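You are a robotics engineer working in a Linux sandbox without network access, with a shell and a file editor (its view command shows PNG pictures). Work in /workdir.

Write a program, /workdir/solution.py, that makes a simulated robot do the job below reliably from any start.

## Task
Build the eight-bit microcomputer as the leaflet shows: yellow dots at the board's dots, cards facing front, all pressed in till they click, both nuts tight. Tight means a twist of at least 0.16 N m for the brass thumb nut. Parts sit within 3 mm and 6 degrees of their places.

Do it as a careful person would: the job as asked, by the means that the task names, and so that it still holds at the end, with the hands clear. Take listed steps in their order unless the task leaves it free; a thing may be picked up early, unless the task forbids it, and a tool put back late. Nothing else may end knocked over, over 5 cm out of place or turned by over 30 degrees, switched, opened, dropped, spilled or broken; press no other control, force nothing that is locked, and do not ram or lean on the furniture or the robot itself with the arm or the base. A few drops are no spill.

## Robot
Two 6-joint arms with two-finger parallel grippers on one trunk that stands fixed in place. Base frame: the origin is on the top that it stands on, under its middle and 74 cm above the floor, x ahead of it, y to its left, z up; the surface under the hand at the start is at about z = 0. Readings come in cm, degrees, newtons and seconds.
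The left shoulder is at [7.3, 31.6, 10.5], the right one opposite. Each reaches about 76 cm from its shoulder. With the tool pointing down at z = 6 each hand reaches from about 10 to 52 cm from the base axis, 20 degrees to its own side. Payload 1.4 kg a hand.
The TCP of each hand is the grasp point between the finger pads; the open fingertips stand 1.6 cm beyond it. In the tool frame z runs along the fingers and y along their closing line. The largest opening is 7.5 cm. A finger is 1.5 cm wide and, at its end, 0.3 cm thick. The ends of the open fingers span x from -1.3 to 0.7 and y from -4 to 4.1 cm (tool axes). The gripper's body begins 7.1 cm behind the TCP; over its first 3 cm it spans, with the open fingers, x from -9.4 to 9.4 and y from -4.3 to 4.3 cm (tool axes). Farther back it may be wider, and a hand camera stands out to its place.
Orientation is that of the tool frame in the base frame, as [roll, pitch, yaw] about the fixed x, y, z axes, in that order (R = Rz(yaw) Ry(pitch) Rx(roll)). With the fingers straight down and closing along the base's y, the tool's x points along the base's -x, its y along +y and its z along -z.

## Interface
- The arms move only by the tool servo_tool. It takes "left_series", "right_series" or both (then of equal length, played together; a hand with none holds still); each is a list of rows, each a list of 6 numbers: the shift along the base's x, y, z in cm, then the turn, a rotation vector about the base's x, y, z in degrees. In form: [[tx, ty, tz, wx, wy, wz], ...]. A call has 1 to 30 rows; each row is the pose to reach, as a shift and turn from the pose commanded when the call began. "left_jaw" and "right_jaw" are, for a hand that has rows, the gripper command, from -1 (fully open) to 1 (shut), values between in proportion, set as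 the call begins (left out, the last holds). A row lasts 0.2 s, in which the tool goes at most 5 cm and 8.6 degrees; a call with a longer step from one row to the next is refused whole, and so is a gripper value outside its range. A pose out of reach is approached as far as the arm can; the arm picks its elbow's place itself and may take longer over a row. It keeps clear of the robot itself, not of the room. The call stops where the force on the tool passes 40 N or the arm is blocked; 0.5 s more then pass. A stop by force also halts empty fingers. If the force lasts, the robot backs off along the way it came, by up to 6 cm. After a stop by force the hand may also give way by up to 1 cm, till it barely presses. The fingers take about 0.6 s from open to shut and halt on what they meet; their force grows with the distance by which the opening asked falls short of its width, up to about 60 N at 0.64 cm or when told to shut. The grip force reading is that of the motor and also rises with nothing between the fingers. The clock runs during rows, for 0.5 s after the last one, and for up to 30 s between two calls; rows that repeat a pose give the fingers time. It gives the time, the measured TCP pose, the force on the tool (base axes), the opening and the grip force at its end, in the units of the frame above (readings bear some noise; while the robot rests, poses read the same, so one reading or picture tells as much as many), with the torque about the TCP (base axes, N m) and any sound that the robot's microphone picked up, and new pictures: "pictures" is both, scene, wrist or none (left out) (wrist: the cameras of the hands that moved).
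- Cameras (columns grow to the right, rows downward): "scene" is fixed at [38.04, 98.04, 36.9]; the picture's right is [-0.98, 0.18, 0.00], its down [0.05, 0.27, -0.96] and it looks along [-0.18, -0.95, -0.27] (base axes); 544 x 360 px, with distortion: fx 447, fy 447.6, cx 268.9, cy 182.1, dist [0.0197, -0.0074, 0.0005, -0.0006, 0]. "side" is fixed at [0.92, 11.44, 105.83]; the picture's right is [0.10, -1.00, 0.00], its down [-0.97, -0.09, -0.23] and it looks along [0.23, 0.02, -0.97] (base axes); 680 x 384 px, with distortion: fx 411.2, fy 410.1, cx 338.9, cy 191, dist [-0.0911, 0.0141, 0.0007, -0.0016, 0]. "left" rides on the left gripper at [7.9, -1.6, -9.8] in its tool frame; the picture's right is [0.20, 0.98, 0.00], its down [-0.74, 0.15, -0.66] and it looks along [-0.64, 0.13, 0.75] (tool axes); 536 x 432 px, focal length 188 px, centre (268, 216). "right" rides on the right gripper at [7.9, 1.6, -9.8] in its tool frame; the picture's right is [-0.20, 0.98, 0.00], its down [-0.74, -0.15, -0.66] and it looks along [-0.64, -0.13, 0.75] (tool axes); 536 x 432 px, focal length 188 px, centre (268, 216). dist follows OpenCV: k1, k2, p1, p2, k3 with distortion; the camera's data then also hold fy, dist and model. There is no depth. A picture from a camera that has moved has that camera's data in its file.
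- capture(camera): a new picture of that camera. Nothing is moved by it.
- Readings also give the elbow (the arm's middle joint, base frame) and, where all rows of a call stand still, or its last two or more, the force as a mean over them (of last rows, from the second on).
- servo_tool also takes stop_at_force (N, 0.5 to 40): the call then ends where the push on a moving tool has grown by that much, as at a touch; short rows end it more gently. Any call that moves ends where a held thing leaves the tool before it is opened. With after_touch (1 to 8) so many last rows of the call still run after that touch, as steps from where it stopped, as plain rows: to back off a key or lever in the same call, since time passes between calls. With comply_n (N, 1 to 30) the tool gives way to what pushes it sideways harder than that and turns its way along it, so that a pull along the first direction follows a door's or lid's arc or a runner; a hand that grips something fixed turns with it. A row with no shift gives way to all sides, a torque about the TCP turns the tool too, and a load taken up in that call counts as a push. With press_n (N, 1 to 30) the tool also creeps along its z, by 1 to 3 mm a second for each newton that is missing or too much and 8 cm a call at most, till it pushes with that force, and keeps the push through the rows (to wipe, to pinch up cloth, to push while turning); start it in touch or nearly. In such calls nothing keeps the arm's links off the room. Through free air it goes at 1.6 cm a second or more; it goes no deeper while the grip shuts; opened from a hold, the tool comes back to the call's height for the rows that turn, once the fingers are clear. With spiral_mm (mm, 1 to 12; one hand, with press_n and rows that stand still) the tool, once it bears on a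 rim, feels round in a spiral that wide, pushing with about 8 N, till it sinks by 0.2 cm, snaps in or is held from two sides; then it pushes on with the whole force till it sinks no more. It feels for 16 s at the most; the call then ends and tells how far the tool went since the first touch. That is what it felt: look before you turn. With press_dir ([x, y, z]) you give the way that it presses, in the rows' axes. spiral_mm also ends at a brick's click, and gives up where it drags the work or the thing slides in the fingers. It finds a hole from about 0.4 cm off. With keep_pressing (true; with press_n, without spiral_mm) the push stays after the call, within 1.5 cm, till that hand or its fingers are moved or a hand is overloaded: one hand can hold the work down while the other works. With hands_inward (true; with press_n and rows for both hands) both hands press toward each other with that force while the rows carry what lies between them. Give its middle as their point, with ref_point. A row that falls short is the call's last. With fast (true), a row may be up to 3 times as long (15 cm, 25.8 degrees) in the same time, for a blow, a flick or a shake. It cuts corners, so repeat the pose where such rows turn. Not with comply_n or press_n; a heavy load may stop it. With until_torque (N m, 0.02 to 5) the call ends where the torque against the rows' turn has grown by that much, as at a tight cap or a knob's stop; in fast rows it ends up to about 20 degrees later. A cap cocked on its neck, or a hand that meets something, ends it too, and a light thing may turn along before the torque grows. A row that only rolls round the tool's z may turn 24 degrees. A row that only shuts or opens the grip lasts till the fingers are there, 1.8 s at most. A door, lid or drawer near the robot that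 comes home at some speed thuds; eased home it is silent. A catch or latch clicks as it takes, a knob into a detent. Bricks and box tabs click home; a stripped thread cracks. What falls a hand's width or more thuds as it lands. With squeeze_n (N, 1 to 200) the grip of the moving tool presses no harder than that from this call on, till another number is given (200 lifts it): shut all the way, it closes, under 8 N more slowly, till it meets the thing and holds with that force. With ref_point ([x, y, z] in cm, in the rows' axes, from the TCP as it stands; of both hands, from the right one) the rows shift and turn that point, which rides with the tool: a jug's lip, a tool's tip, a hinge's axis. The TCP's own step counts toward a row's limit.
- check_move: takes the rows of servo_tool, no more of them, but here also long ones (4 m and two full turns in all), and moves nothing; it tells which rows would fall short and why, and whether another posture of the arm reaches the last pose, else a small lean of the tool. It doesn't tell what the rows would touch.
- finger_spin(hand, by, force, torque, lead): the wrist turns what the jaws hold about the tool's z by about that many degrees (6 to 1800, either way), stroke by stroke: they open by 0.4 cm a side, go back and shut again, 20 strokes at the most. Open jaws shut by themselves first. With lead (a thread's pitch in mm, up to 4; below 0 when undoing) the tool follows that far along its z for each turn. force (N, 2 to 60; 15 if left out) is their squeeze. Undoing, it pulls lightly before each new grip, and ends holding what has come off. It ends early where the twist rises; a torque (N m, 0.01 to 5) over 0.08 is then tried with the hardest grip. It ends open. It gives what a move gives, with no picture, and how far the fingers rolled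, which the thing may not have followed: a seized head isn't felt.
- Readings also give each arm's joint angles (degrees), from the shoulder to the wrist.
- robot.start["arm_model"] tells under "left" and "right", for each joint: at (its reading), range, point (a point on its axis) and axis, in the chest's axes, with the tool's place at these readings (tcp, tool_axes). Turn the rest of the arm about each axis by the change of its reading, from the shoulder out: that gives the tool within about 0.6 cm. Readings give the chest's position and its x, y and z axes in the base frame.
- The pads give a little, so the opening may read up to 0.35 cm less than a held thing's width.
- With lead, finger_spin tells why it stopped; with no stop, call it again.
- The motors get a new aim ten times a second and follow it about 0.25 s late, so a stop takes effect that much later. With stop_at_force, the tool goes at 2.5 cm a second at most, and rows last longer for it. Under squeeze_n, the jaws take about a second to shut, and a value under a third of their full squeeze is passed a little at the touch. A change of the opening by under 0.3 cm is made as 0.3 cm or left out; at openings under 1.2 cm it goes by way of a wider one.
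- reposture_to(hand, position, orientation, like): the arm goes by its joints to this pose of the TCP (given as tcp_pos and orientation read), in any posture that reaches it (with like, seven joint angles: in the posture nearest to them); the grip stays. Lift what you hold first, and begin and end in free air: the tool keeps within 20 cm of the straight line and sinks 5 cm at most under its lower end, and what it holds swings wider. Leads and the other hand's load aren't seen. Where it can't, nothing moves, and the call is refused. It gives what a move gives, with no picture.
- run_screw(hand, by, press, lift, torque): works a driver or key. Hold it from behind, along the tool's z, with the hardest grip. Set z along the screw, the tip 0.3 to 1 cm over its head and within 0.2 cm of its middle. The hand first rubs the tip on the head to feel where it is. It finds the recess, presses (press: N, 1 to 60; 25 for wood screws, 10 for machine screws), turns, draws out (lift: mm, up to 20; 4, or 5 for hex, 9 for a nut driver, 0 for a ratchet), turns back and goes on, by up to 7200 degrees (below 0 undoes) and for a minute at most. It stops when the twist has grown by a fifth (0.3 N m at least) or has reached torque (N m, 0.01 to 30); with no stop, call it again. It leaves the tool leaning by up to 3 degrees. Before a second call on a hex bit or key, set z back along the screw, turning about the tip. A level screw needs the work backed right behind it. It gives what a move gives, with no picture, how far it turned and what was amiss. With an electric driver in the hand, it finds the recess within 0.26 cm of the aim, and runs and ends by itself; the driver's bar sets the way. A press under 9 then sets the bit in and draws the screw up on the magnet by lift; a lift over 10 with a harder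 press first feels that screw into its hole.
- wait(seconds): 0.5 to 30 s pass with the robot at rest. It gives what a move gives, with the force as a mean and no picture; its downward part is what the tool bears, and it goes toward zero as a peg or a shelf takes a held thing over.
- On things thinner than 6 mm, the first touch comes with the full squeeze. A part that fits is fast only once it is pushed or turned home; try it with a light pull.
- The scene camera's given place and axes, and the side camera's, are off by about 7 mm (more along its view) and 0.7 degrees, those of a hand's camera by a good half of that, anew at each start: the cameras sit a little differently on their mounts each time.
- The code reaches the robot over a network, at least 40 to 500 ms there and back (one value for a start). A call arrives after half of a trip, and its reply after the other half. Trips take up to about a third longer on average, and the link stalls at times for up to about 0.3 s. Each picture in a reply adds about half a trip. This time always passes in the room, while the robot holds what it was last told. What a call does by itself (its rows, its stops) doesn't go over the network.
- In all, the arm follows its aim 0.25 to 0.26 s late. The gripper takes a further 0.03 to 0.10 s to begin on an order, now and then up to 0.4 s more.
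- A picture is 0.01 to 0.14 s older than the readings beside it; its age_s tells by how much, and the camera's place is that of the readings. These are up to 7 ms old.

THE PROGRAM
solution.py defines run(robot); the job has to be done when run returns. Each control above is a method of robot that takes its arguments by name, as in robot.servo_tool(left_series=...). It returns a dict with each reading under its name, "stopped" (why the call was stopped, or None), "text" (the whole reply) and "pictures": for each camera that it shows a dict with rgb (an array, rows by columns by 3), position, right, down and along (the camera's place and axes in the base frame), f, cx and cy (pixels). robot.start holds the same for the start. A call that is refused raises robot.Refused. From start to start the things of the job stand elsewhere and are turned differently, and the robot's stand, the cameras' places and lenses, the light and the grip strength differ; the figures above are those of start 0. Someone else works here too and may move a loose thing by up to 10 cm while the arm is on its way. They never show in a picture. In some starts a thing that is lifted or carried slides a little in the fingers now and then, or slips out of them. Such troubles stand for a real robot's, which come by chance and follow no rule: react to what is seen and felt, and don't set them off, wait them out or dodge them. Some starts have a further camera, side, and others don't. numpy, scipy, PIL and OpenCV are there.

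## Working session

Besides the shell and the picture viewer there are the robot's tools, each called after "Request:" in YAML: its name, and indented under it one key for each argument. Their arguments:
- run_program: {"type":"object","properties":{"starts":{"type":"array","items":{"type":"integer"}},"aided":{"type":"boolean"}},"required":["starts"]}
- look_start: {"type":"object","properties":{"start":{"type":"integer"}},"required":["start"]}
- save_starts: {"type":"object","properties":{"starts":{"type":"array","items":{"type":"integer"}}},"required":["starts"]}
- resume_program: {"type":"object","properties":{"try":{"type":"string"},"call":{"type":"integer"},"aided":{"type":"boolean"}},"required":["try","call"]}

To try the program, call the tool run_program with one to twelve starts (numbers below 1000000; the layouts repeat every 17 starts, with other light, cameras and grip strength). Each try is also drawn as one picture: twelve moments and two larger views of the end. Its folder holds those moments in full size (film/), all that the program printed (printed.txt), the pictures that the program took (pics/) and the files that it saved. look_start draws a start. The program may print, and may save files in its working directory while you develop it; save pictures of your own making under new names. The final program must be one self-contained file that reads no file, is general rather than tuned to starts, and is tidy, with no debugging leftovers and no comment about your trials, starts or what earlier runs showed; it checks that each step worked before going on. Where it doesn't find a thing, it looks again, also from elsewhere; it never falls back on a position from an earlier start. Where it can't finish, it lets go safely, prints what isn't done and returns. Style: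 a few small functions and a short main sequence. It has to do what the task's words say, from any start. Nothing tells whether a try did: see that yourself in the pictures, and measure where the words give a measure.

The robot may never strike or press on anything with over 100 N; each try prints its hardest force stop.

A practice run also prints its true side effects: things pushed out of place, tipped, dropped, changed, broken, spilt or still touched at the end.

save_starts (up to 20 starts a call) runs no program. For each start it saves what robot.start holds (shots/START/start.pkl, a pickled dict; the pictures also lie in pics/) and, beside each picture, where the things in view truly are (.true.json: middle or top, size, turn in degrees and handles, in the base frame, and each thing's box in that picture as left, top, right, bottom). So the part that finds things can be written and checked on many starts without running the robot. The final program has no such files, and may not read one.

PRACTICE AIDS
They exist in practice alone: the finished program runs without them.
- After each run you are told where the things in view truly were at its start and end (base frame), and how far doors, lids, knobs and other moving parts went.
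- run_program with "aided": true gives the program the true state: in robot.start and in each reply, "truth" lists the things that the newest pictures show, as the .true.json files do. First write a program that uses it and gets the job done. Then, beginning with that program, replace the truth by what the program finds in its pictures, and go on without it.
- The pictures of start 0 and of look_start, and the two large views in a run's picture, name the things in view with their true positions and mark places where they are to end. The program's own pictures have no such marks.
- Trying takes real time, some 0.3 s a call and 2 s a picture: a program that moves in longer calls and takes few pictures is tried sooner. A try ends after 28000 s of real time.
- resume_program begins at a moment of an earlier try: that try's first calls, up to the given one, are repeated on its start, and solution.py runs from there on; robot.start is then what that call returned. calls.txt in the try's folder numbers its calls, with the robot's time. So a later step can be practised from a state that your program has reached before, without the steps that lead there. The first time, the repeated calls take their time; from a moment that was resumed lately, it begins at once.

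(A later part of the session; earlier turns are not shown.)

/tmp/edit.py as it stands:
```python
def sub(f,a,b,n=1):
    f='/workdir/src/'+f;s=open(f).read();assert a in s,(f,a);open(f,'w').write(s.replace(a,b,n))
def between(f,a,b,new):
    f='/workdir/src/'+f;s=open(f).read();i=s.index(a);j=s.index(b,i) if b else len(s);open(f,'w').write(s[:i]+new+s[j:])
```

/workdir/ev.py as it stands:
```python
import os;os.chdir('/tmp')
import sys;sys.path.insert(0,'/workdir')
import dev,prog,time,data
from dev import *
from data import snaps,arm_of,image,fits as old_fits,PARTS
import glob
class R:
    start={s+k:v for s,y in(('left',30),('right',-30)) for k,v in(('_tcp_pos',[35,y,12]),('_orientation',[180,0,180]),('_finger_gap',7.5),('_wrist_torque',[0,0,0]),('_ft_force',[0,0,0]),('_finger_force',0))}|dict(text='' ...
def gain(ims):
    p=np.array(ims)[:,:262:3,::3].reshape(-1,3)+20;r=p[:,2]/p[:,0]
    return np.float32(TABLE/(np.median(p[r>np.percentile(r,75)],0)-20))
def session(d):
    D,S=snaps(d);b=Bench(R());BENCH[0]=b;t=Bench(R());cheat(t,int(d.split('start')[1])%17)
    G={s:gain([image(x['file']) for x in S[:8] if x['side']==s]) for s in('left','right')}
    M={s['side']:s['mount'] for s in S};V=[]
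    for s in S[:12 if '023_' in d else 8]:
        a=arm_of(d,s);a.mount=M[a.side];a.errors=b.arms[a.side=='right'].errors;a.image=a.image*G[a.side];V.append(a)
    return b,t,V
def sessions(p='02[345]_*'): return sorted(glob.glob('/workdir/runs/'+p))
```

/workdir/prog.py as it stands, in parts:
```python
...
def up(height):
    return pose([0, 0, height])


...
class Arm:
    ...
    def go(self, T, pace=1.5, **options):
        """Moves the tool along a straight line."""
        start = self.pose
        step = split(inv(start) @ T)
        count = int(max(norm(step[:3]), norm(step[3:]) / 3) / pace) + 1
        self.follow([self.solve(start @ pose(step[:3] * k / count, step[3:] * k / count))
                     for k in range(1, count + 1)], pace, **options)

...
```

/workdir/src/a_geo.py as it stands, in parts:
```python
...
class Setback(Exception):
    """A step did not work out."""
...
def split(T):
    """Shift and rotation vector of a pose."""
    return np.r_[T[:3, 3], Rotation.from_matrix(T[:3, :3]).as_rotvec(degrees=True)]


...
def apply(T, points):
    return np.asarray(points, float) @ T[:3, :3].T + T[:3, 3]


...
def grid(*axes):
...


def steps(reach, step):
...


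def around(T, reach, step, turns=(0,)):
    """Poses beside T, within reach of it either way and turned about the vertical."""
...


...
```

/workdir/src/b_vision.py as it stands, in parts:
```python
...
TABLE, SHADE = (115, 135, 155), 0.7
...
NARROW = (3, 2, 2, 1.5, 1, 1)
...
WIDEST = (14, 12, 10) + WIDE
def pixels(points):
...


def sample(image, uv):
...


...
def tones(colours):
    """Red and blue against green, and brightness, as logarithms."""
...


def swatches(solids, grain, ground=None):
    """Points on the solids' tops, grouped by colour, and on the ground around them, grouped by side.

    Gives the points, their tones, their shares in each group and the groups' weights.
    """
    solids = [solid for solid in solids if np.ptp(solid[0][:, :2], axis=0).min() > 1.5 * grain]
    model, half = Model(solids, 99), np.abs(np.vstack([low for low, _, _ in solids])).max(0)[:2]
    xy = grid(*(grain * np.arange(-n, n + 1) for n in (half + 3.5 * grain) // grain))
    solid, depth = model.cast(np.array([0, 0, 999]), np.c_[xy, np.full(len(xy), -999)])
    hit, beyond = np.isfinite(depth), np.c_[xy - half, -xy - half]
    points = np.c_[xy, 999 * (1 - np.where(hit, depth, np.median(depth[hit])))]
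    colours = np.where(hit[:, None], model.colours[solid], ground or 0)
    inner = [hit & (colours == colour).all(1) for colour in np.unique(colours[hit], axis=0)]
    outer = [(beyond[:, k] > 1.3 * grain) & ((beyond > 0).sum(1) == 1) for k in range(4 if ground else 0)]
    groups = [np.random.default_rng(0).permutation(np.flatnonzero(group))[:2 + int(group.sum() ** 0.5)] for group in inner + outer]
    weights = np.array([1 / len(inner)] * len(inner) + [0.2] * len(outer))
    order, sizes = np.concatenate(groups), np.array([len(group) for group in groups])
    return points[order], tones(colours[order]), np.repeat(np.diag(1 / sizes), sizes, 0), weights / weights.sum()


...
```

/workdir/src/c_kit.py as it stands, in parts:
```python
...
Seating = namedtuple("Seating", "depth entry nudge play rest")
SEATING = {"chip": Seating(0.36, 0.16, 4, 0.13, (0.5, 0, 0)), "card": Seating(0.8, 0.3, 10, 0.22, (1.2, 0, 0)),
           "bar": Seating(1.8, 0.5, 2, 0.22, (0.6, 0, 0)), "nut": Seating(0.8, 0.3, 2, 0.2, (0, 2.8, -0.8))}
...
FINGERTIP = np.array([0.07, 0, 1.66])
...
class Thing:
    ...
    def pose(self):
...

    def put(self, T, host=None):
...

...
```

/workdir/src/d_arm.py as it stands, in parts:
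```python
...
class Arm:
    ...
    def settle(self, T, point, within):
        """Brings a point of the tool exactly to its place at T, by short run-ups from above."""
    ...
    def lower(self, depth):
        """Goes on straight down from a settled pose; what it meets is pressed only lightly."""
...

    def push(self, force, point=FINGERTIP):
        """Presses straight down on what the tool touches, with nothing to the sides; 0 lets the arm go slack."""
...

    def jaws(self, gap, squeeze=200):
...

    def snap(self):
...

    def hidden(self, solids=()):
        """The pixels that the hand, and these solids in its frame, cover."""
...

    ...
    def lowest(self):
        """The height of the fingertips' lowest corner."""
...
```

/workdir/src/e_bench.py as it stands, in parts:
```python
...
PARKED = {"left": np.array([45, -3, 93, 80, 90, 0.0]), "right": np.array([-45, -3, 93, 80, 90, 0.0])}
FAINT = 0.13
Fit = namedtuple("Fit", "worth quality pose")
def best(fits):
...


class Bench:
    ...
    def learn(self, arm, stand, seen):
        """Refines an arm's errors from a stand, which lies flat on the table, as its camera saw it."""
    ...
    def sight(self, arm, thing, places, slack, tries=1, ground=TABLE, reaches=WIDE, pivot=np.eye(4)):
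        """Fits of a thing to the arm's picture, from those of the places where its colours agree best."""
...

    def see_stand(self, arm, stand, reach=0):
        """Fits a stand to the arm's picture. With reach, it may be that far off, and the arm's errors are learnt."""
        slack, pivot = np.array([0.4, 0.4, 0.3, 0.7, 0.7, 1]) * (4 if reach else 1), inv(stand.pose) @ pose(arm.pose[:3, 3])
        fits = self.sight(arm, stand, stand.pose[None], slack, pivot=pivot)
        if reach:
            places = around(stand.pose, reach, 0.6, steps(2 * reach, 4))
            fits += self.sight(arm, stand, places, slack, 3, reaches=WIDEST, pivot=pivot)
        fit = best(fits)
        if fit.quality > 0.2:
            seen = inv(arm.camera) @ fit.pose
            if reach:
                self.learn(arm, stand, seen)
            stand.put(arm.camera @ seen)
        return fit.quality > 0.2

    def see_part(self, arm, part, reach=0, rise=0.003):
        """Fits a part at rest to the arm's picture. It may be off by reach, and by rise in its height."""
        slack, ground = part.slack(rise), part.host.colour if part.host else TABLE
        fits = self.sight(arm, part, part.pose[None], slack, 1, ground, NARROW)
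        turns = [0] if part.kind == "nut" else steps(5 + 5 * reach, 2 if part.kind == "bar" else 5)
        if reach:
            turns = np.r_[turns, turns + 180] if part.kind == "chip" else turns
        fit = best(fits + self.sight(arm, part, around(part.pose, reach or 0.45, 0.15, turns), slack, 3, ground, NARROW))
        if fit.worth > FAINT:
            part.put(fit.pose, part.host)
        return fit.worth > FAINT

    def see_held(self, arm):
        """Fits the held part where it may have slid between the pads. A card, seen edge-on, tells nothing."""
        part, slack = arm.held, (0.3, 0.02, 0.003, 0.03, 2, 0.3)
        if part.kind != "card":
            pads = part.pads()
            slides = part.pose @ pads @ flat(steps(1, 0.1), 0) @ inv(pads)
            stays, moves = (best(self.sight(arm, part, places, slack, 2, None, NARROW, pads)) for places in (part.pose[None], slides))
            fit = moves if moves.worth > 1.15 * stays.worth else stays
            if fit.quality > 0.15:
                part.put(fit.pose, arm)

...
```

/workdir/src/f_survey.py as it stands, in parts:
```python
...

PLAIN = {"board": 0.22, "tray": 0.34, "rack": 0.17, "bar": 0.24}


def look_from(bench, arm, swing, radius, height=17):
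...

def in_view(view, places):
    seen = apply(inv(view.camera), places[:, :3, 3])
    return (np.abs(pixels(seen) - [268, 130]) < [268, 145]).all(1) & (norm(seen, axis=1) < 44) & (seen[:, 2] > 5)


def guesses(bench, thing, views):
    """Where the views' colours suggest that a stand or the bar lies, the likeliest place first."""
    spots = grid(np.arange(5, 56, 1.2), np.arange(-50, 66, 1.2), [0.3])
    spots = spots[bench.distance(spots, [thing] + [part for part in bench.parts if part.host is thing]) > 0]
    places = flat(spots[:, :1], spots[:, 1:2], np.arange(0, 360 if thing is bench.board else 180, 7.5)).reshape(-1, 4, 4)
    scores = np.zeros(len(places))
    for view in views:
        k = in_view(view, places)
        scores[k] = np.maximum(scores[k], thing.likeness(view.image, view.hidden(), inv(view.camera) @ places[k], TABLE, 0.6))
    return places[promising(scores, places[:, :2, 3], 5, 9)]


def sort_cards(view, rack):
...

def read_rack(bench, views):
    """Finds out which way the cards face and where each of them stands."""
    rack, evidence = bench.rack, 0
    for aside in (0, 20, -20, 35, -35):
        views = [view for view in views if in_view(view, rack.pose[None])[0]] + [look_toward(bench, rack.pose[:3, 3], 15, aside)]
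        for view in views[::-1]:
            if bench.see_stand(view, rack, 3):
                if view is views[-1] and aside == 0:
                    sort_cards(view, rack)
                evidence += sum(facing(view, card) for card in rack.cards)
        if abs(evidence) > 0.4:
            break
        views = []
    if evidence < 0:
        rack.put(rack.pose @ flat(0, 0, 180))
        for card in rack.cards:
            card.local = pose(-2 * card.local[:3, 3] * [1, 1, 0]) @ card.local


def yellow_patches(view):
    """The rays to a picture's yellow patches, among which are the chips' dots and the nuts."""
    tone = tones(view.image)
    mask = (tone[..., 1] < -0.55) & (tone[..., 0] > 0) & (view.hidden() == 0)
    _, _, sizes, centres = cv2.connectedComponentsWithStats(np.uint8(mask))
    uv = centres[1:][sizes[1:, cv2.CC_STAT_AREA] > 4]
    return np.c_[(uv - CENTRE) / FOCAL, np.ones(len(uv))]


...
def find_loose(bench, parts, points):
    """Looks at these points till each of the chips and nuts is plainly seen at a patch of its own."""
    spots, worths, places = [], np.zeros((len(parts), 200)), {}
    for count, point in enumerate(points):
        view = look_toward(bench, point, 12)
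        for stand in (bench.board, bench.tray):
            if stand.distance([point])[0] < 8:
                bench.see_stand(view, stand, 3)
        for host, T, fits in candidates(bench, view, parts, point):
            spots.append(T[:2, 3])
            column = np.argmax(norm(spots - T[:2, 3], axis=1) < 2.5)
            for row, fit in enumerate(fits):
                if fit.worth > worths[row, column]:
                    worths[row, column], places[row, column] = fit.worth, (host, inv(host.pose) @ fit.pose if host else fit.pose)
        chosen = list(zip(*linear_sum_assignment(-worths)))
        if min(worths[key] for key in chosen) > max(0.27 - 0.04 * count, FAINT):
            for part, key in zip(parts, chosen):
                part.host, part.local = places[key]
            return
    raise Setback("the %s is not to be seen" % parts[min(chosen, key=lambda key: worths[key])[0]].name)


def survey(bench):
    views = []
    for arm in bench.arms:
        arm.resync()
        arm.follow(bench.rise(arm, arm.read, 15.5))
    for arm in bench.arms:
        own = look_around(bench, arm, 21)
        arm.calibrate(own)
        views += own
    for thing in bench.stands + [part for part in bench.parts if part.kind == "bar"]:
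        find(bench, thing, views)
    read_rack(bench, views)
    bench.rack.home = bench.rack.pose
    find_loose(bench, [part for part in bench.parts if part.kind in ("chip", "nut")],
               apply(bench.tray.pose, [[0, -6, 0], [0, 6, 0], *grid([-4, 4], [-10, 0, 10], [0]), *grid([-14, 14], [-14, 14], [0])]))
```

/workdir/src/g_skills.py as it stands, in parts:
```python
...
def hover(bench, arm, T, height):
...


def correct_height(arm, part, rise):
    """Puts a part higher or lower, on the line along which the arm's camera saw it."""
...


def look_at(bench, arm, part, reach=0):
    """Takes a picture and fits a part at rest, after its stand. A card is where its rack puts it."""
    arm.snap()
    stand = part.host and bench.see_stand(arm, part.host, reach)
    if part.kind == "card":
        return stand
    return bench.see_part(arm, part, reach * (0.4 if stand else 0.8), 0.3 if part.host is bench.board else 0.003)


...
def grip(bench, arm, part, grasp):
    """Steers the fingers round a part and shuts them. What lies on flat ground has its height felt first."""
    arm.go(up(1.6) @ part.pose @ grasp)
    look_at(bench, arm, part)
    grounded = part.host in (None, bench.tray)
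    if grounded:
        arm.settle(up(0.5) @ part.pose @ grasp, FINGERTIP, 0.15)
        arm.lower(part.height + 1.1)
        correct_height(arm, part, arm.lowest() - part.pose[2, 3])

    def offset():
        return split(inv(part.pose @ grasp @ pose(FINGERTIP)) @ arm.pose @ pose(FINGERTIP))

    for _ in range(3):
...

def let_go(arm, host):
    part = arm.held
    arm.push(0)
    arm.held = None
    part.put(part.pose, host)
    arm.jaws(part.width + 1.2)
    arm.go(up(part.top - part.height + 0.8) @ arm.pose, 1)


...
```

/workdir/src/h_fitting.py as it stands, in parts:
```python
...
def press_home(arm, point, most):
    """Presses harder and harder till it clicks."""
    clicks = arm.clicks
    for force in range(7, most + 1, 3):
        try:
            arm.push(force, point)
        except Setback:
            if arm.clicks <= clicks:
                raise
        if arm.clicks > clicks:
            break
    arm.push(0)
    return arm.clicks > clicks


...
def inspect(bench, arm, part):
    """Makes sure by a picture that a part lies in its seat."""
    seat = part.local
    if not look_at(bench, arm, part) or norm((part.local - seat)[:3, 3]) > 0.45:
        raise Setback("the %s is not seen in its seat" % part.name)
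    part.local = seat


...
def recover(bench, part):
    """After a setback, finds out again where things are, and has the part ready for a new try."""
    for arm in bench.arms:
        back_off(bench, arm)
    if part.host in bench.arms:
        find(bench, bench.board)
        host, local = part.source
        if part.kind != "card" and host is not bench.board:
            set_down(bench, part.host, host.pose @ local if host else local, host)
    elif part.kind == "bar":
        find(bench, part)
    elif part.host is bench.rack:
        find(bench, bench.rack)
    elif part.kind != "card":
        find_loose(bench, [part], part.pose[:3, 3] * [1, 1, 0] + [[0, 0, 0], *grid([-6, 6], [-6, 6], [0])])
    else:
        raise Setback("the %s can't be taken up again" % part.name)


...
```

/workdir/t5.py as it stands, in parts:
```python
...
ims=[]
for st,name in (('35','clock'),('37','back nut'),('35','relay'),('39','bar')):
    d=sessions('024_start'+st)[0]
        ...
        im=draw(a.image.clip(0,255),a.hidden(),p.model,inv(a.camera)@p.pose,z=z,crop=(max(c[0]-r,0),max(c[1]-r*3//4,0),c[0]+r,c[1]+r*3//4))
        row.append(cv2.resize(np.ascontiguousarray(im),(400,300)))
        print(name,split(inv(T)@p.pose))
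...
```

```bash
cd /workdir; cut -c1-190 runs/027_start56/log.txt | head -120
```

```text
[14] mount left [ 0.01  0.24 -0.09  0.   -0.   -0.  ] gain [1.08 1.05 1.08]
[24] mount right [-0.12  0.42  0.73  0.    0.   -0.  ] gain [0.99 0.99 1.01]
[28]   confirm board ['0.37/0.53', '0.37/0.53', '0.37/0.53', '0.12/0.11', '0.37/0.53'] [ 23.42  16.32  -0.44   1.68   4.5  -91.91]
[28]     see board  w 0.37 q 0.53 1 [ 2.15  1.    0.8   1.79 -3.71 -0.01]
[33]   confirm tray ['0.49/0.38', '0.42/0.31', '0.49/0.39', '0.49/0.38', '0.49/0.38'] [28.9  -9.9   0.07  3.64 -0.62 89.91]
[33]     see tray  w 0.49 q 0.39 1 [-1.56 -1.05  0.11 -1.8   2.58  0.07]
[37]   confirm rack ['0.28/0.33', '0.28/0.33', '0.24/0.24', '0.28/0.33', '0.22/0.22'] [29.37 42.52 -0.36 -1.43 -2.63 66.65]
[37]     see rack  w 0.28 q 0.33 1 [-0.92  1.11  0.26  1.16  0.56 -0.  ]
[39]   confirm bar ['0.50/0.88', '0.06/0.07', '0.50/0.88', '0.50/0.88', '0.50/0.88'] [29.4  30.36  0.22  1.11 -0.45 87.57]
[41]   confirm bar ['0.50/0.90', '0.50/0.90', '0.50/0.90', '0.50/0.90', '0.11/0.12'] [29.38 30.34  0.06  2.84 -0.84 87.56]
[43]     see rack  w 0.28 q 0.35 3 [0.19 0.05 0.31 1.4  0.32 0.38]
[43]     facing white card -0.50
[43]     see rack  w 0.30 q 0.33 3 [-0.18  0.05 -0.36 -0.55  0.31 -0.05]
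[43]     facing white card -0.46
[43]     see rack  w 0.26 q 0.30 3 [ 1.23 -0.56  0.53  1.11 -0.34  3.44]
[47]     see tray  w 0.43 q 0.58 3 [ 0.64  0.78 -0.15 -0.5   0.36  2.6 ]
[49]     see tray  w 0.45 q 0.37 3 [ 0.16 -0.38  0.1   0.55 -0.8  -0.  ]
[51]     see tray  w 0.35 q 0.53 3 [-0.69  0.31 -0.13 -0.18  0.84 -1.54]
[51]   found processor tray [   3.04   -4.79    0.38 -179.91]
[51]   found first memory chip tray [   3.41   -0.02    0.39 -179.17]
[51]   found second memory chip tray [  -3.67    5.06    0.43 -179.61]
[51]   found window chip tray [   3.38    9.84    0.43 -179.55]
[51]   found timer tray [ -3.68  -0.01   0.39 179.59]
[51]   found clock tray [  -4.24   -4.79    0.39 -179.94]
[51]   found relay tray [  -3.68    9.82    0.41 -179.79]
[51]   found back nut tray [ 3.61 -9.57  0.4  -0.  ]
[51]   found front nut tray [-3.56 -9.61  0.4   0.  ]
[51] SURVEYED [array([ 24.36,  14.09, -91.97]), array([ 29.26, -11.33,  91.07]), array([  28.87,   43.08, -109.56]), array([29.38, 30.34, 87.55])] [(0.0), (-8.4), (8.4), (4.2), (-4.2)]
[51] FIT processor real 95 cpu 28
[51]  plan processor right tilt 5 [34.46 24.86 96.73 53.52 89.98 35.04] None 0.8s
[54]     see tray  w 0.32 q 0.36 3 [ 0.42  0.28  0.1  -0.14 -0.41  0.74]
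[54]     see processor  w 0.33 q 0.40 [ 0.04 -0.02  0.    0.39]
[54]  grip
[56]     see tray  w 0.29 q 0.36  [ 0.08  0.07 -0.02  0.23  0.01  0.21]
[56]     see processor  w 0.33 q 0.39 [ 0.01 -0.01 -0.   -0.01]
[57]    settle 1 [ 0.06 -0.   -0.06] [-0.25 -0.18 -0.06] bias [0. 0. 0. 0. 0. 0.]
[58]   height -0.04
[64]    settle 6 [ 0.01  0.08 -0.03] [ 0.14  0.02 -0.07] bias [ 0.02 -0.16  0.14  0.39  0.11 -0.12]
[65]     see processor  w 0.31 q 0.34 [-0.01  0.03  0.   -0.11]
[67]    grip 5.11 29.2
[68]  insert
[70]     see board  w 0.25 q 0.47 3 [ 0.57 -0.16 -0.14 -0.06  0.05  3.02]
[70]     held w 0.16 q 0.16 moved 0.12 rel [ 0.4   0.94  3.01 -5.56] true [ 0.46  1.19  2.93 -6.    1.  ]
[70]  gauge
[73]     see board  w 0.25 q 0.46  [-0.07 -0.09  0.17 -0.01  0.25  0.13]
[73]     held w 0.27 q 0.36 moved 0.20 rel [0.73 0.15 1.36 0.07] true [0.73 0.28 1.23 0.   2.  ]
[75]    settle 2 [ 0.06 -0.   -0.1 ] [0.21 0.   0.01] bias [-0.09 -0.35  1.12 -0.07 -0.02 -0.13]
[76]     see board  w 0.24 q 0.46  [-0.    0.09 -0.09  0.18 -0.11 -0.14]
[76]     held w 0.28 q 0.39 moved 0.04 rel [0.49 0.03 0.92 0.21] true [0.52 0.08 0.83 0.   2.  ]
[78]    push 4 [-3.2 -4.7  3.4] [ 0.03 -0.06 -0.17]
[79]     see board  w 0.24 q 0.47  [ 0.04  0.02 -0.14 -0.05 -0.16  0.01]
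[79]     held w 0.29 q 0.44 moved 0.02 rel [ 0.71 -0.12  0.39  0.3 ] true [ 0.72 -0.12  0.33  0.    1.  ]
[79]   landed [0.5  0.   0.36] miss [ 0.21 -0.12  0.03]
[79]   height -0.03
[83]     see board  w 0.26 q 0.46  [ 0.06  0.14  0.09 -0.18  0.16 -0.26]
[83]     held w 0.28 q 0.39 moved 0.01 rel [-0.21  0.06  1.29  0.21] true [-0.18  0.11  1.23  0.    3.  ]
[93]    settle 10 [ 0.07  0.1  -0.12] [-0.26 -0.    0.01] bias [-0.07 -0.61  0.55  0.02  0.05 -0.14]
[94]     see board  w 0.25 q 0.48  [-0.08 -0.2   0.04  0.12 -0.02  0.32]
[94]     held w 0.29 q 0.42 moved 0.02 rel [ 0.02  0.26  0.48 -0.24] true [0.03 0.3  0.43 0.   4.  ]
[102]    settle 8 [-0.05 -0.    0.01] [-0.09 -0.06  0.04] bias [-0.19 -0.51  0.63  0.13 -0.06 -0.21]
[103]     see board  w 0.25 q 0.47  [-0.03  0.01  0.03  0.11  0.12 -0.04]
[103]     held w 0.29 q 0.44 moved 0.00 rel [ 0.03 -0.06  0.64  0.06] true [0.02 0.   0.53 0.   5.  ]
[105]    push 4 [ 0.1 -0.9  2.7] [-0.02 -0.01 -0.12]
[106]     see board  w 0.24 q 0.48  [ 0.01 -0.01 -0.15  0.07 -0.24  0.02]
[106]     held w 0.27 q 0.38 moved 0.01 rel [-0.04  0.02  0.28  0.06] true [-0.08  0.    0.23  0.    4.  ]
[106]   landed [0.   0.   0.36] miss [-0.04  0.02 -0.08]
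[110]     see board  w 0.26 q 0.47  [ 0.12  0.15  0.08 -0.27  0.13 -0.25]
[110]     held w 0.28 q 0.41 moved 0.01 rel [-0.17 -0.03  1.38  0.31] true [-0.18  0.01  1.33  0.    5.  ]
[116]    settle 6 [0.02 0.05 0.  ] [-0.18  0.02  0.01] bias [-0.19 -0.6   0.9  -0.12 -0.14 -0.25]
[117]     see board  w 0.24 q 0.46  [-0.1  -0.18  0.08  0.2   0.03  0.22]
[117]     held w 0.27 q 0.42 moved 0.01 rel [ 0.07  0.2   0.56 -0.19] true [0.03 0.2  0.53 0.   6.  ]
[125]    settle 8 [-0.01 -0.03 -0.05] [ 0.05 -0.   -0.12] bias [-0.03 -0.36  0.56  0.08  0.14 -0.17]
[126]     see board  w 0.24 q 0.47  [-0.01  0.01  0.06  0.09  0.02  0.09]
[126]     held w 0.28 q 0.45 moved 0.00 rel [ 0.05 -0.03  0.54  0.04] true [0.02 0.   0.43 0.   6.  ]
[128]    push 4 [1.  1.4 3.5] [ 0.01 -0.07 -0.12]
[129]     see board  w 0.24 q 0.47  [ 0.04  0.02 -0.2  -0.05 -0.18 -0.08]
[129]     held w 0.27 q 0.43 moved 0.01 rel [-0.02  0.03  0.27  0.03] true [0.02 0.   0.23 0.   5.  ]
[129]   landed [0.   0.   0.36] miss [-0.02  0.03 -0.09]
[130]    push 7 [1.5 1.6 7. ] [ 0.09 -0.02 -0.11]
[131]    push 10 [ 4.1  4.2 12.4] [ 0.03 -0.02 -0.18]
[132]    push 13 [ 3.9  4.2 16.1] [-0.03  0.02 -0.1 ]
[136]  press_top
[138]     see board  w 0.26 q 0.44  [ 0.06  0.02  0.05 -0.24  0.07 -0.09]
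[140]    settle 2 [0.02 0.04 0.08] [-0.32  0.07  0.12] bias [-0.1  -0.24 -0.18  0.55 -0.12 -0.13]
[141]     see board  w 0.26 q 0.46  [-0.08 -0.05  0.1   0.1   0.07  0.18]
[143]    push 7 [-1.7 -2.1  5.7] [ 0.02 -0.07 -0.22]
[144]    push 10 [ 0.3  0.8 10.1] [ 0.03 -0.06 -0.06]
[145]    push 13 [-0.3  0.1 13.1] [-0.   -0.01 -0.11]
[146]    push 16 [ 1.8  2.  18.4] [-0.03 -0.   -0.08]
[147]   !! None ['heard: snap']
[147]    push 19 [-1.  -1.9 19.9] [ 0.01 -0.02 -0.12]
[149] FIT red card real 229 cpu 34
[149]  plan red card left tilt 5 [ 36.     0.11 115.93  60.94  87.68 -31.5 ] None 0.0s
[154]     see rack  w 0.29 q 0.39 3 [ 0.41  1.22 -0.19 -1.41 -0.98 -0.27]
[154]  grip
[156]     see rack  w 0.26 q 0.38  [-0.01  0.07 -0.    0.08  0.09  0.01]
[159]    settle 3 [ 0.01 -0.01  0.03] [ 0.15 -0.08 -0.04] bias [-0.03 -0.77  0.53  0.05 -0.09 -0.16]
[160]     see rack  w 0.22 q 0.37  [-0.11  0.    0.03  0.3   0.06  0.19]
[162]    grip 0.7 50.7
[163]  insert
[166]     see board  w 0.24 q 0.53 3 [-0.01  0.09  0.03 -0.65  0.12 -0.63]
[166]     held w 0.24 q 0.53 moved 0.00 rel [0.03 0.21 3.5  0.48] true [-0.02  0.12  3.5   0.    2.  ]
[166]  gauge
[169]     see board  w 0.25 q 0.53  [ 0.08  0.09  0.02  0.22  0.05 -0.08]
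[169]     held w 0.25 q 0.53 moved 0.00 rel [1.15 0.18 2.45 0.21] true [1.08 0.08 2.5  0.   1.  ]
[172]    settle 3 [-0.12 -0.01 -0.09] [-0.08  0.06  0.09] bias [-0.06 -0.81  0.41  0.18  0.2  -0.05]
[173]     see board  w 0.25 q 0.53  [-0.06  0.08  0.03 -0.04 -0.02  0.19]
[173]     held w 0.25 q 0.53 moved 0.00 rel [ 1.28 -0.18  1.29 -0.27] true [ 1.17 -0.22  1.4   0.    0.  ]
[175]    push 10 [-1.9  2.6 14.8] [-0.03 -0.05 -0.  ]
[176]     see board  w 0.25 q 0.53  [ 0.04 -0.01 -0.09 -0.01  0.23 -0.16]
[176]     held w 0.25 q 0.53 moved 0.00 rel [ 1.27 -0.14  0.67 -0.49] true [ 1.17 -0.12  0.7  -1.    0.  ]
[176]   landed [1.2 0.  0.8] miss [ 0.07 -0.14 -0.13]
[176]   height 0.13
[180]     see board  w 0.24 q 0.53  [-0.09  0.05  0.01  0.02 -0.14  0.29]
[180]     held w 0.24 q 0.53 moved 0.00 rel [ 0.23  0.24  2.03 -0.29] true [ 0.09  0.22  2.   -1.    1.  ]
[183]    settle 3 [ 0.02 -0.02  0.03] [0.22 0.03 0.1 ] bias [-0.11 -0.7   0.33 -0.02  0.2  -0.18]
[184]     see board  w 0.23 q 0.52  [ 0.03 -0.06  0.04 -0.12  0.08 -0.14]
[184]     held w 0.23 q 0.52 moved 0.00 rel [-0.02  0.06  1.1   0.02] true [-0.22  0.03  1.    0.    1.  ]
[186]    push 10 [-1.9  0.7 12.5] [ 0.02 -0.18 -0.31]
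[187]     see board  w 0.24 q 0.53  [ 0.04  0.03 -0.05 -0.    0.09 -0.08]
```

```bash
cd /workdir && cut -c1-170 runs/027_start56/log.txt | tail -n +121; grep -v "see board" runs/027_start58/log.txt | cut -c1-170 | grep -v "found\|settle"
```

```text
[187]     held w 0.24 q 0.53 moved 0.00 rel [ 0.07  0.01  0.37 -0.06] true [-0.02  0.02  0.3   0.    0.  ]
[187]   landed [0.  0.  0.8] miss [ 0.07  0.01 -0.43]
[188]    push 7 [-2.2  2.5 12. ] [-0.01 -0.06  0.01]
[189]    push 10 [-1.9  1.7 13.7] [-0.    0.01 -0.  ]
[190]   !! None ['heard: snap']
[190]    push 13 [-2.2  1.4 14.5] [ 0.06  0.   -0.34]
[194]  withdraw
[201] END real 296 cpu 38
[14] mount left [ 0.19 -0.26 -0.35  0.   -0.   -0.  ] gain [0.94 0.96 1.03]
[24] mount right [-0.06  0.43  0.17  0.    0.   -0.  ] gain [1.14 1.18 1.26]
[27]   confirm board ['0.37/0.51', '0.37/0.51', '0.21/0.20', '0.14/0.13', '0.37/0.51'] [31.9  21.8   0.21  0.56 -2.04 17.98]
[31]   confirm tray ['0.45/0.50', '0.46/0.57', '0.11/0.05', '0.29/0.23', '0.46/0.57'] [23.6  -6.78 -0.53  0.69  6.8  89.55]
[33]   confirm tray ['0.47/0.48', '0.47/0.48', '0.47/0.48', '0.47/0.48', '0.54/0.61'] [23.86 -7.04 -0.93  0.61  6.81 89.33]
[33]     see tray  w 0.47 q 0.48 1 [ 3.36 -2.28  1.76 -4.53 -3.8  -0.38]
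[37]   confirm rack ['0.29/0.39', '0.20/0.22', '0.25/0.29', '0.29/0.39', '0.29/0.39'] [ 19.04  55.27  -0.    -0.55  -3.26 105.08]
[37]     see rack  w 0.29 q 0.39 1 [-0.57  0.89  0.07  1.15  0.62 -0.16]
[39]   confirm bar ['0.38/0.88', '0.38/0.88', '0.23/0.77', '0.38/0.87', '0.38/0.88'] [ 37.07  39.06  -0.56  -0.56  -1.12 107.13]
[41]     see rack  w 0.26 q 0.37 3 [-0.46  0.2   0.06  0.06 -0.03 -0.75]
[41]     facing white card -0.39
[41]     see rack  w 0.26 q 0.35 3 [ 0.44  0.23  0.35  1.03 -0.26 -3.15]
[41]     facing white card -0.33
[41]     see rack  w 0.20 q 0.57 3 [ 0.39 -1.41 -0.66 -0.59  1.1  -0.81]
[45]     see tray  w 0.35 q 0.58 3 [ 0.77 -0.59 -0.26  0.41 -0.7   0.37]
[47]     see tray  w 0.50 q 0.58 3 [ 0.2   0.12 -0.09 -0.33  0.23  1.34]
[49]     see tray  w 0.35 q 0.56 3 [ 0.01  0.22 -0.08  0.06  0.16  0.99]
[51]     see tray  w 0.39 q 0.44 3 [-0.08  0.18  0.22 -0.34  1.16 -0.47]
[53]     see tray  w 0.48 q 0.53 3 [ 0.15 -0.33 -0.04  0.17 -2.12  1.6 ]
[53] SURVEYED [array([30.76, 21.34, 18.02]), array([26.72, -2.56, 92.87]), array([ 19.22,  55.02, -79.76]), array([ 37.07,  39.06, 107.14])] [(0.0), (-8.4), (8.4), (4.2),
[53] FIT processor real 113 cpu 35
[53]  plan processor left tilt 5 [-48.03  28.2   88.59  55.37  84.69 -38.57] None 0.8s
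[59]     see tray  w 0.23 q 0.22 3 [-1.55 -2.45 -0.33  1.16 -6.29 -1.38]
[59]     see processor  w 0.13 q 0.07 [ 0.1  -1.08 -0.04  9.42]
[59]  grip
[61]     see tray NOT w 0.18 q 0.13  [-0. -0.  0.  0.  0. -0.]
[61]     see processor NOT w 0.11 q 0.06 [ 0. -0.  0.  0.]
[64]   height -1.02
[70]     see processor NOT w 0.00 q 0.00 [-0.  0. -0.  0.]
[74]     see processor NOT w 0.00 q 0.00 [-0.  0. -0.  0.]
[76]    grip 2.31 28.3
[76] SETBACK the fingers missed the processor
[76]  recover
[85]     see tray  w 0.26 q 0.23 3 [ 0.98 -0.43 -0.02 -0.64  3.98  1.34]
[87]     see tray  w 0.36 q 0.39 3 [ 0.07  3.33  0.17 -0.61  3.49  0.02]
[92]     see tray  w 0.35 q 0.38 3 [ 0.48  1.04 -0.17  0.62 -0.49  1.85]
[97]     see tray  w 0.27 q 0.42 3 [ 0.03 -0.15  0.13 -0.26  0.71 -0.08]
[97] FIT processor real 183 cpu 42
[97]  plan processor left tilt 5 [-48.35  23.28  97.85  52.02  85.38 -46.03] None 1.0s
[103]     see tray  w 0.28 q 0.39 3 [-0.18  0.02 -0.04  0.3  -0.84 -0.06]
[103]     see processor  w 0.14 q 0.19 [ 0.27  0.12 -0.    6.56]
[103]  grip
[105]     see tray  w 0.27 q 0.38  [ 0.08 -0.14 -0.03  0.09 -0.18  0.39]
[105]     see processor NOT w 0.11 q 0.19 [0. 0. 0. 0.]
[108]   height 0.54
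[112]     see processor NOT w 0.08 q 0.10 [0. 0. 0. 0.]
[114]    grip 0.0 25.7
[114] SETBACK the fingers missed the processor
[114]  recover
[120]     see tray  w 0.32 q 0.37 3 [-0.08  0.03 -0.02 -0.49  1.25 -0.43]
[125]     see tray  w 0.39 q 0.38 3 [ 0.2   0.03  0.18 -0.19 -0.48 -0.08]
[130]     see tray  w 0.37 q 0.40 3 [ 0.07  0.08 -0.13  0.2  -0.37  0.29]
[135]     see tray  w 0.29 q 0.44 3 [-0.06  0.    0.08  0.34  0.34 -0.2 ]
[135] FIT processor real 243 cpu 51
[135]  plan processor left tilt 5 [-47.71  33.59  83.8   62.78  91.81 -52.88] None 0.9s
[141]     see tray  w 0.31 q 0.39 3 [-0.22  0.07 -0.02  0.05 -0.35 -0.06]
[141]     see processor  w 0.40 q 0.52 [ 0.02  0.   -0.   -0.3 ]
[141]  grip
[143]     see tray  w 0.25 q 0.34  [ 0.08  0.03 -0.1  -0.26 -0.27 -0.24]
[143]     see processor  w 0.35 q 0.45 [-0.02 -0.   -0.    0.13]
[146]   height -0.13
[151]     see processor  w 0.32 q 0.52 [-0.07  0.19 -0.01  0.36]
[157]     see processor  w 0.32 q 0.46 [-0.03 -0.01 -0.    0.31]
[159]    grip 5.11 26.0
[160]  insert
[163]     held w 0.17 q 0.54 moved 0.02 rel [-0.19 -0.41  3.66 -0.03] true [-0.23 -0.38  3.63  0.    2.  ]
[163]  gauge
[166]     held w 0.17 q 0.73 moved 0.01 rel [ 0.62 -0.01  1.93 -0.1 ] true [0.7  0.01 2.03 0.   2.  ]
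[168]     held w 0.17 q 0.73 moved 0.01 rel [0.56 0.01 1.06 0.22] true [0.6  0.04 1.13 0.   2.  ]
[170]    push 4 [-4.6  1.1  7.8] [-0.05  0.03 -0.06]
[171]     held w 0.15 q 0.74 moved 0.00 rel [0.46 0.02 0.24 0.27] true [ 0.48 -0.04  0.33  0.    2.  ]
[171]   landed [0.5  0.   0.36] miss [-0.04  0.02 -0.12]
[171]   height 0.12
[175]     held w 0.16 q 0.71 moved 0.01 rel [0.23 0.18 1.57 0.53] true [0.24 0.23 1.53 1.   1.  ]
[180]     held w 0.16 q 0.75 moved 0.00 rel [-0.05 -0.14  0.65 -0.36] true [-0.06 -0.11  0.63  0.    1.  ]
[183]     held w 0.16 q 0.76 moved 0.00 rel [0.06 0.03 0.65 0.06] true [0.09 0.06 0.63 0.   1.  ]
[185]    push 4 [-4.  -0.5  7.6] [-0.02  0.01 -0.1 ]
[186]     held w 0.15 q 0.71 moved 0.00 rel [ 0.03 -0.01  0.12  0.12] true [0.09 0.06 0.13 0.   1.  ]
[186]   landed [0.   0.   0.36] miss [ 0.03 -0.01 -0.24]
[187]    push 7 [-1.8 -0.1 12. ] [-0.02  0.   -0.05]
[188]    push 10 [-3.  -1.2 14.9] [-0.04  0.04 -0.06]
[189]    push 13 [-0.5  0.  16.5] [-0.03  0.02 -0.03]
[193]  press_top
[201]    push 7 [-1.5  0.1 10.4] [-0.06  0.06 -0.13]
[202]    push 10 [-4.7 -0.1 14.2] [-0.04 -0.02 -0.09]
[203]    push 13 [-3.6  0.4 18. ] [-0.03  0.05 -0.08]
[204]   !! None ['heard: snap']
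[204]    push 16 [-1.2  0.  19.7] [-0.06  0.02 -0.08]
[206] FIT red card real 350 cpu 58
[207]    can_reach left [ -8.77  -6.48 120.63  68.8   90.22 -26.82] True
[207]  plan red card left tilt 5 [ 63.81   3.8  112.05  55.4   88.34 -36.93] [ 19.21  55.02   0.56   2.82  -1.61 -58.75] 0.2s
[211]     see rack  w 0.27 q 0.46 3 [-0.83 -1.63  0.43 -2.48  0.63  4.85]
[211]  grip
[213]     see rack  w 0.26 q 0.44  [ 0.01 -0.05 -0.04 -0.12 -0.08  0.06]
[218]     see rack  w 0.22 q 0.43  [-0.04  0.06  0.02  0.09  0.17  0.02]
[220]    grip 0.7 58.1
[220]  swivel
[226]    can_reach left [ -7.49  -1.74 117.68  71.82  91.77 -25.33] True
[226]  plan red card left tilt 10 [ 48.55 -11.34 127.79  52.61  80.   108.53] None 0.3s
[231]     see rack  w 0.27 q 0.37 3 [ 0.14  0.05 -0.38 -2.15  0.33 -1.28]
[231]  grip
[233]     see rack  w 0.19 q 0.34  [ 0.03  0.01 -0.1  -0.38  0.02  0.07]
[236]     see rack  w 0.16 q 0.29  [-0.09 -0.05 -0.03  0.03 -0.2   0.06]
[238]    grip 0.7 58.2
[239]  insert
[243]     held w 0.25 q 0.52 moved 0.00 rel [0.56 0.01 3.04 0.45] true [0.5  0.04 3.1  1.   0.  ]
[243]  gauge
[246]     held w 0.27 q 0.52 moved 0.00 rel [ 1.36 -0.1   2.22 -0.3 ] true [ 1.27 -0.16  2.3   0.    1.  ]
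[249]     held w 0.25 q 0.50 moved 0.00 rel [1.11 0.02 1.55 0.27] true [ 1.1  -0.01  1.7   1.    0.  ]
[251]    push 10 [-3.5  0.7 13.1] [ 0.12  0.03 -0.09]
[252]     held w 0.26 q 0.49 moved 0.00 rel [1.05 0.05 0.65 0.27] true [1.01 0.01 0.8  1.   0.  ]
[252]   landed [1.2 0.  0.8] miss [-0.15  0.05 -0.15]
[252]   height 0.15
[256]     held w 0.24 q 0.48 moved 0.00 rel [ 0.69 -0.1   1.83  0.63] true [ 0.57 -0.09  1.7   1.    1.  ]
[260]     held w 0.24 q 0.49 moved 0.00 rel [-0.1  -0.18  1.07 -0.34] true [-0.06 -0.13  1.    0.    0.  ]
[263]     held w 0.25 q 0.50 moved 0.00 rel [-0.   -0.04  1.1  -0.3 ] true [-0.04 -0.04  1.    0.    0.  ]
[265]    push 10 [-1.  -0.9 11. ] [ 0.11  0.01 -0.28]
[266]     held w 0.24 q 0.51 moved 0.00 rel [-0.01 -0.03  0.43 -0.22] true [-0.04 -0.04  0.4   0.    0.  ]
[266]   landed [0.  0.  0.8] miss [-0.01 -0.03 -0.37]
[267]    push 7 [-1.8  0.1 11.1] [-0.   -0.02 -0.03]
[268]    push 10 [-1.5 -0.9 13.6] [ 0.04  0.01 -0.07]
[269]   !! None ['heard: snap']
[269]    push 13 [ 0.3 -0.8 14.4] [ 0.03  0.01 -0.25]
[273]  withdraw
[278] END real 468 cpu 63
```

```bash
cd /workdir && python - <<'E'
from edit import *
between('e_bench.py','    def see_stand','    def see_held','''    def see_stand(self, arm, stand, reach=0):
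        """Fits a stand to the arm's picture. With reach, it may be that far off, and the arm's errors are learnt."""
        slack, pivot = np.array([0.4, 0.4, 0.3, 0.7, 0.7, 1]) * (4 if reach else 1), inv(stand.pose) @ pose(arm.pose[:3, 3])
        fits = self.sight(arm, stand, stand.pose[None], slack, pivot=pivot)
        for far, tries in ((reach, 3), (2.5 * reach, 8)) if reach else ():
            fits += self.sight(arm, stand, around(stand.pose, far, 0.6, steps(1.5 * far, 4)), slack, tries, reaches=WIDEST, pivot=pivot)
            if best(fits).quality > CLEAR:
                break
        fit = best(fits)
        if fit.quality < 0.22:
            return False
        seen = inv(arm.camera) @ fit.pose
        if reach and fit.quality > CLEAR:
            self.learn(arm, stand, seen)
        stand.put(arm.camera @ seen)
        return True

    def see_part(self, arm, part, reach=0, rise=0.003):
        """Fits a part at rest to the arm's picture. It may be off by reach, and by rise in its height."""
        slack, ground = part.slack(rise), part.host.colour if part.host else TABLE
        turns = [0] if part.kind == "nut" else steps(5 + 5 * reach, 2 if part.kind == "bar" else 5)
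        if reach and part.kind == "chip":
            turns = np.r_[turns, turns + 180]
        fits = self.sight(arm, part, part.pose[None], slack, 1, ground, NARROW)
        fits += self.sight(arm, part, around(part.pose, reach or 0.45, 0.15, turns), slack, 3, ground, NARROW)
        if part.kind != "bar":
            marked = cv2.dilate(yellow(arm.image), np.ones((9, 9), np.uint8))
            fits = [fit for fit in fits if sample(marked, pixels(apply(inv(arm.camera) @ fit.pose, [[part.mark]])))]
        fit = best(fits)
        if fit.worth > FAINT[part.kind]:
            part.put(fit.pose, part.host)
        return fit.worth > FAINT[part.kind]

''')
sub('e_bench.py','FAINT = 0.13','CLEAR, FAINT = 0.28, {"chip": 0.11, "nut": 0.11, "bar": 0.16}')
sub('b_vision.py','''def swatches(''','''def yellow(image):
    tone = tones(image)
    return np.uint8((tone[..., 1] < -0.55) & (tone[..., 0] > 0))


def swatches(''')
sub('f_survey.py','''    tone = tones(view.image)
    mask = (tone[..., 1] < -0.55) & (tone[..., 0] > 0) & (view.hidden() == 0)
    _, _, sizes, centres = cv2.connectedComponentsWithStats(np.uint8(mask))
''','''    _, _, sizes, centres = cv2.connectedComponentsWithStats(yellow(view.image) & (1 - view.hidden()))
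''')
sub('f_survey.py','''> max(0.27 - 0.04 * count, FAINT):''','''> (0.27 - 0.02 * count if count < len(points) - 1 else 0.13):''')
sub('f_survey.py','''    read_rack(bench, views)
''','''    for view in views:
        for stand in bench.stands:
            if in_view(view, stand.pose[None], 38)[0]:
                bench.see_stand(view, stand, 3)
    read_rack(bench, views)
''')
sub('f_survey.py','def in_view(view, places):','def in_view(view, places, within=44):')
sub('f_survey.py','(norm(seen, axis=1) < 44)','(norm(seen, axis=1) < within)')
sub('f_survey.py','''    find_loose(bench, [part for part in bench.parts if part.kind in ("chip", "nut")],
               apply(bench.tray.pose, [[0, -6, 0], [0, 6, 0], *grid([-4, 4], [-10, 0, 10], [0]), *grid([-14, 14], [-14, 14], [0])]))
''','''    find_loose(bench, [part for part in bench.parts if part.kind in ("chip", "nut")], apply(bench.tray.pose, OVER_TRAY))
''')
sub('f_survey.py','''"bar": 0.24}
''','''"bar": 0.24}
OVER_TRAY = [(0, -6, 0), (0, 6, 0), (-4, 10, 0), (4, -10, 0), (4, 10, 0), (-4, -10, 0), (0, 0, 0)]
''')
sub('h_fitting.py','''        find_loose(bench, [part], part.pose[:3, 3] * [1, 1, 0] + [[0, 0, 0], *grid([-6, 6], [-6, 6], [0])])
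''','''        nearby = part.pose[:3, 3] * [1, 1, 0] + [[0, 0, 0], *grid([-6, 6], [-6, 6], [0])]
        find_loose(bench, [part], [*nearby, *apply(bench.tray.pose, OVER_TRAY[:2])])
''')
sub('c_kit.py','Seating(0.36, 0.16, 4, 0.13','Seating(0.36, 0.18, 7, 0.13')
between('g_skills.py','def look_at(','def let_go','''def look_at(bench, arm, part, reach=0, afresh=True):
    """Takes a picture and fits a part at rest, after its stand. A card is where its rack puts it."""
    arm.snap()
    seen = afresh and part.host and bench.see_stand(arm, part.host, reach)
    if part.kind != "card":
        seen = bench.see_part(arm, part, reach * (0.4 if seen else 0.8), 0.3 if part.host is bench.board else 0.003)
    if not seen:
        raise Setback("the %s is not where it should be" % part.name)


def approach(bench, arm, part, grasp):
    """Brings the open fingers over a part; false if it lies so differently that the grasp no longer suits."""
    hover(bench, arm, part.pose @ grasp, 4)
    arm.jaws(part.width + 1.8)
    before = part.pose
    look_at(bench, arm, part, 3)
    return norm(split(inv(before) @ part.pose)[3:]) < 15


def feel_ground(arm, part, grasp):
    """Touches the ground on both sides of a part, which tells its height better than a picture."""
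    arm.settle(up(0.5) @ part.pose @ grasp, FINGERTIP, 0.2)
    arm.lower(part.height + 1.2)
    error = arm.lowest() - part.pose[2, 3]
    if abs(error) > 0.8:
        raise Setback("the fingers don't meet the ground beside the %s" % part.name)
    correct_height(arm, part, error)


def grip(bench, arm, part, grasp):
    """Steers the open fingers round a part and shuts them."""
    def offset():
        return split(inv(part.pose @ grasp @ pose(FINGERTIP)) @ arm.pose @ pose(FINGERTIP))

    arm.go(up(1.6) @ part.pose @ grasp)
    look_at(bench, arm, part)
    grounded = part.host in (None, bench.tray)
    if grounded:
        feel_ground(arm, part, grasp)
    for _ in range(3):
        arm.settle(part.pose @ grasp, FINGERTIP, 0.08)
        look_at(bench, arm, part, afresh=not grounded)
        if norm(offset()[:3]) < 0.15:
            break
    arm.push(0)
    arm.jaws(0, 30 if part.kind == "chip" else 60)
    if abs(arm.gap - part.width) > 0.3:
        raise Setback("the fingers missed the %s" % part.name)
    off = offset() * [1, 0, 1, 0, 1, 0]
    part.put(arm.pose @ inv(grasp @ pose(FINGERTIP) @ pose(off[:3], off[3:]) @ pose(-FINGERTIP)), arm)
    arm.held = part


''')
sub('h_fitting.py','''    if not look_at(bench, arm, part) or norm((part.local - seat)[:3, 3]) > 0.45:
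        raise Setback("the %s is not seen in its seat" % part.name)''','''    look_at(bench, arm, part)
    if norm((part.local - seat)[:3, 3]) > 0.45:
        raise Setback("the %s is not in its seat" % part.name)''')
sub('h_fitting.py','for force in range(7, most + 1, 3):','for force in range(10, most + 1, 3):')
E
./build.sh; export OMP_NUM_THREADS=1; (python t4.py 0 > /tmp/p0 2>&1 &  python t4.py 1 > /tmp/p1 2>&1; wait); cat /tmp/p0 /tmp/p1 | sort -k2,2 -s | grep -v "bar\|memo\|second"
```

```text
34 back nut   49/ 0 43/ 0 31/ 0
36 back nut   50/ 0 39/ 6 23!/ 9 22!/ 8
35 back nut   30/ 0 30/ 0 24/ 0
37 back nut   36/ 0 31/ 0 18/ 5
39 back nut   47/ 0 34/ 0 28/ 0 44/ 0 41/ 0 29/ 0 30/ 0
34 clock      32/ 0 25/ 6 33/16 30/ 6
36 clock       0!/ 0
35 clock      19/ 0 14/ 0 10!/ 4 14/ 0
37 clock      31/ 0 27/ 0 24/ 3 27/ 0
39 clock      33/ 0 35/ 0 33/ 0 33/ 0
34 front nut  20/ 0 17/ 0 14!/ 0 20/ 0
36 front nut  29/ 0 28/ 0 19/ 0 24/ 0
35 front nut  43/ 0 35/ 0 31/ 0 33/ 0 30/ 0
37 front nut  40/ 0 31/ 0 23/ 0
39 front nut  44/ 0 33/ 0 29/ 0 29/ 0
34 processor  45/ 0 46/ 0 38/ 0
36 processor  39/ 0 43/ 0 38/ 0
38 processor  46/ 0 46/ 0 41/ 0
35 processor  30/ 0 32/ 0 26/ 0 28/ 0
37 processor  43/ 0 41/ 0 39/ 0 35/ 0
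39 processor   0!/ 0 33/ 0 35/ 0
34 relay      24/ 0 23/ 0 21/ 0
36 relay      25/ 0 26/ 0 22/ 0 26/ 0
35 relay      17/ 0 17/ 0 17/ 0
37 relay      23/ 0 22/ 0 21/ 0 22/ 0
39 relay      38/ 0 32/ 0 33/ 0 31/ 0
34 timer      41/ 0 36/ 0 26/ 0 25/ 0
36 timer      47/ 0 43/ 0 36/ 0
35 timer      28/ 0 28/ 0 19/ 0 24/ 0
37 timer      37/ 0 35/ 0 24/ 0 27/ 0
39 timer      38/ 0 42/ 0 35/ 0
34 window chi 57/ 0 47/ 0 38/ 0 36/ 0
36 window chi 62/ 0 54/ 0 38/ 0 39/ 0
38 window chi 48/ 0 47/ 0 29/ 0 32/ 0
35 window chi 38/ 0 37/ 0 30/ 0 31/ 0
37 window chi 53/ 0 50/ 0 48/ 0
39 window chi 62/ 0 52/ 0 43/ 0
```

```bash
cd /workdir && sed -i "s/(('35','clock'),('37','back nut'),('35','relay'),('39','bar'))/(('39','processor'),('36','back nut'),('34','front nut'))/; s/row\[:3\]/(row+row)[:4]/; s/(400,300)/(320,240)/" t5.py && sed -i "s/^        print(name,.*/        print(name,split(inv(T)@p.pose),sample(a.image,pixels(apply(f['T'],[[p.mark]]))))/" t5.py && python t5.py
```

```text
processor [ 0.2  0.2  0.   0.  -0.   3. ] [[[156.82 158.09  53.4 ]]]
processor [ 0.   -0.    0.    0.01  0.03  0.2 ] [[[157.99 147.68  40.32]]]
processor [ 0.   -0.01 -0.    0.01  0.   -0.05] [[[158.39 149.1   34.6 ]]]
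back nut [ 0.   -0.01  0.   -0.    0.    3.  ] [[[34.37 11.85  0.  ]]]
back nut [ 0.01  0.   -0.   -0.    0.    3.  ] [[[36.67 14.71  0.  ]]]
back nut [-0.81 -1.03  0.01  0.   -0.    3.  ] [[[43.46 20.95  0.  ]]]
back nut [-0.83 -0.99  0.01  0.   -0.    3.  ] [[[28.02  7.56  0.06]]]
front nut [ 0.04 -0.01 -0.    0.   -0.    3.  ] [[[37.42 21.2   0.  ]]]
front nut [-0. -0.  0. -0. -0.  3.] [[[41.07 24.19  4.66]]]
front nut [ 0.4 -0.2  0.  -0.   0.   3. ] [[[26.42 12.75  0.  ]]]
front nut [ 0.01 -0.    0.    0.   -0.    3.  ] [[[23.37 10.8   0.  ]]]
```

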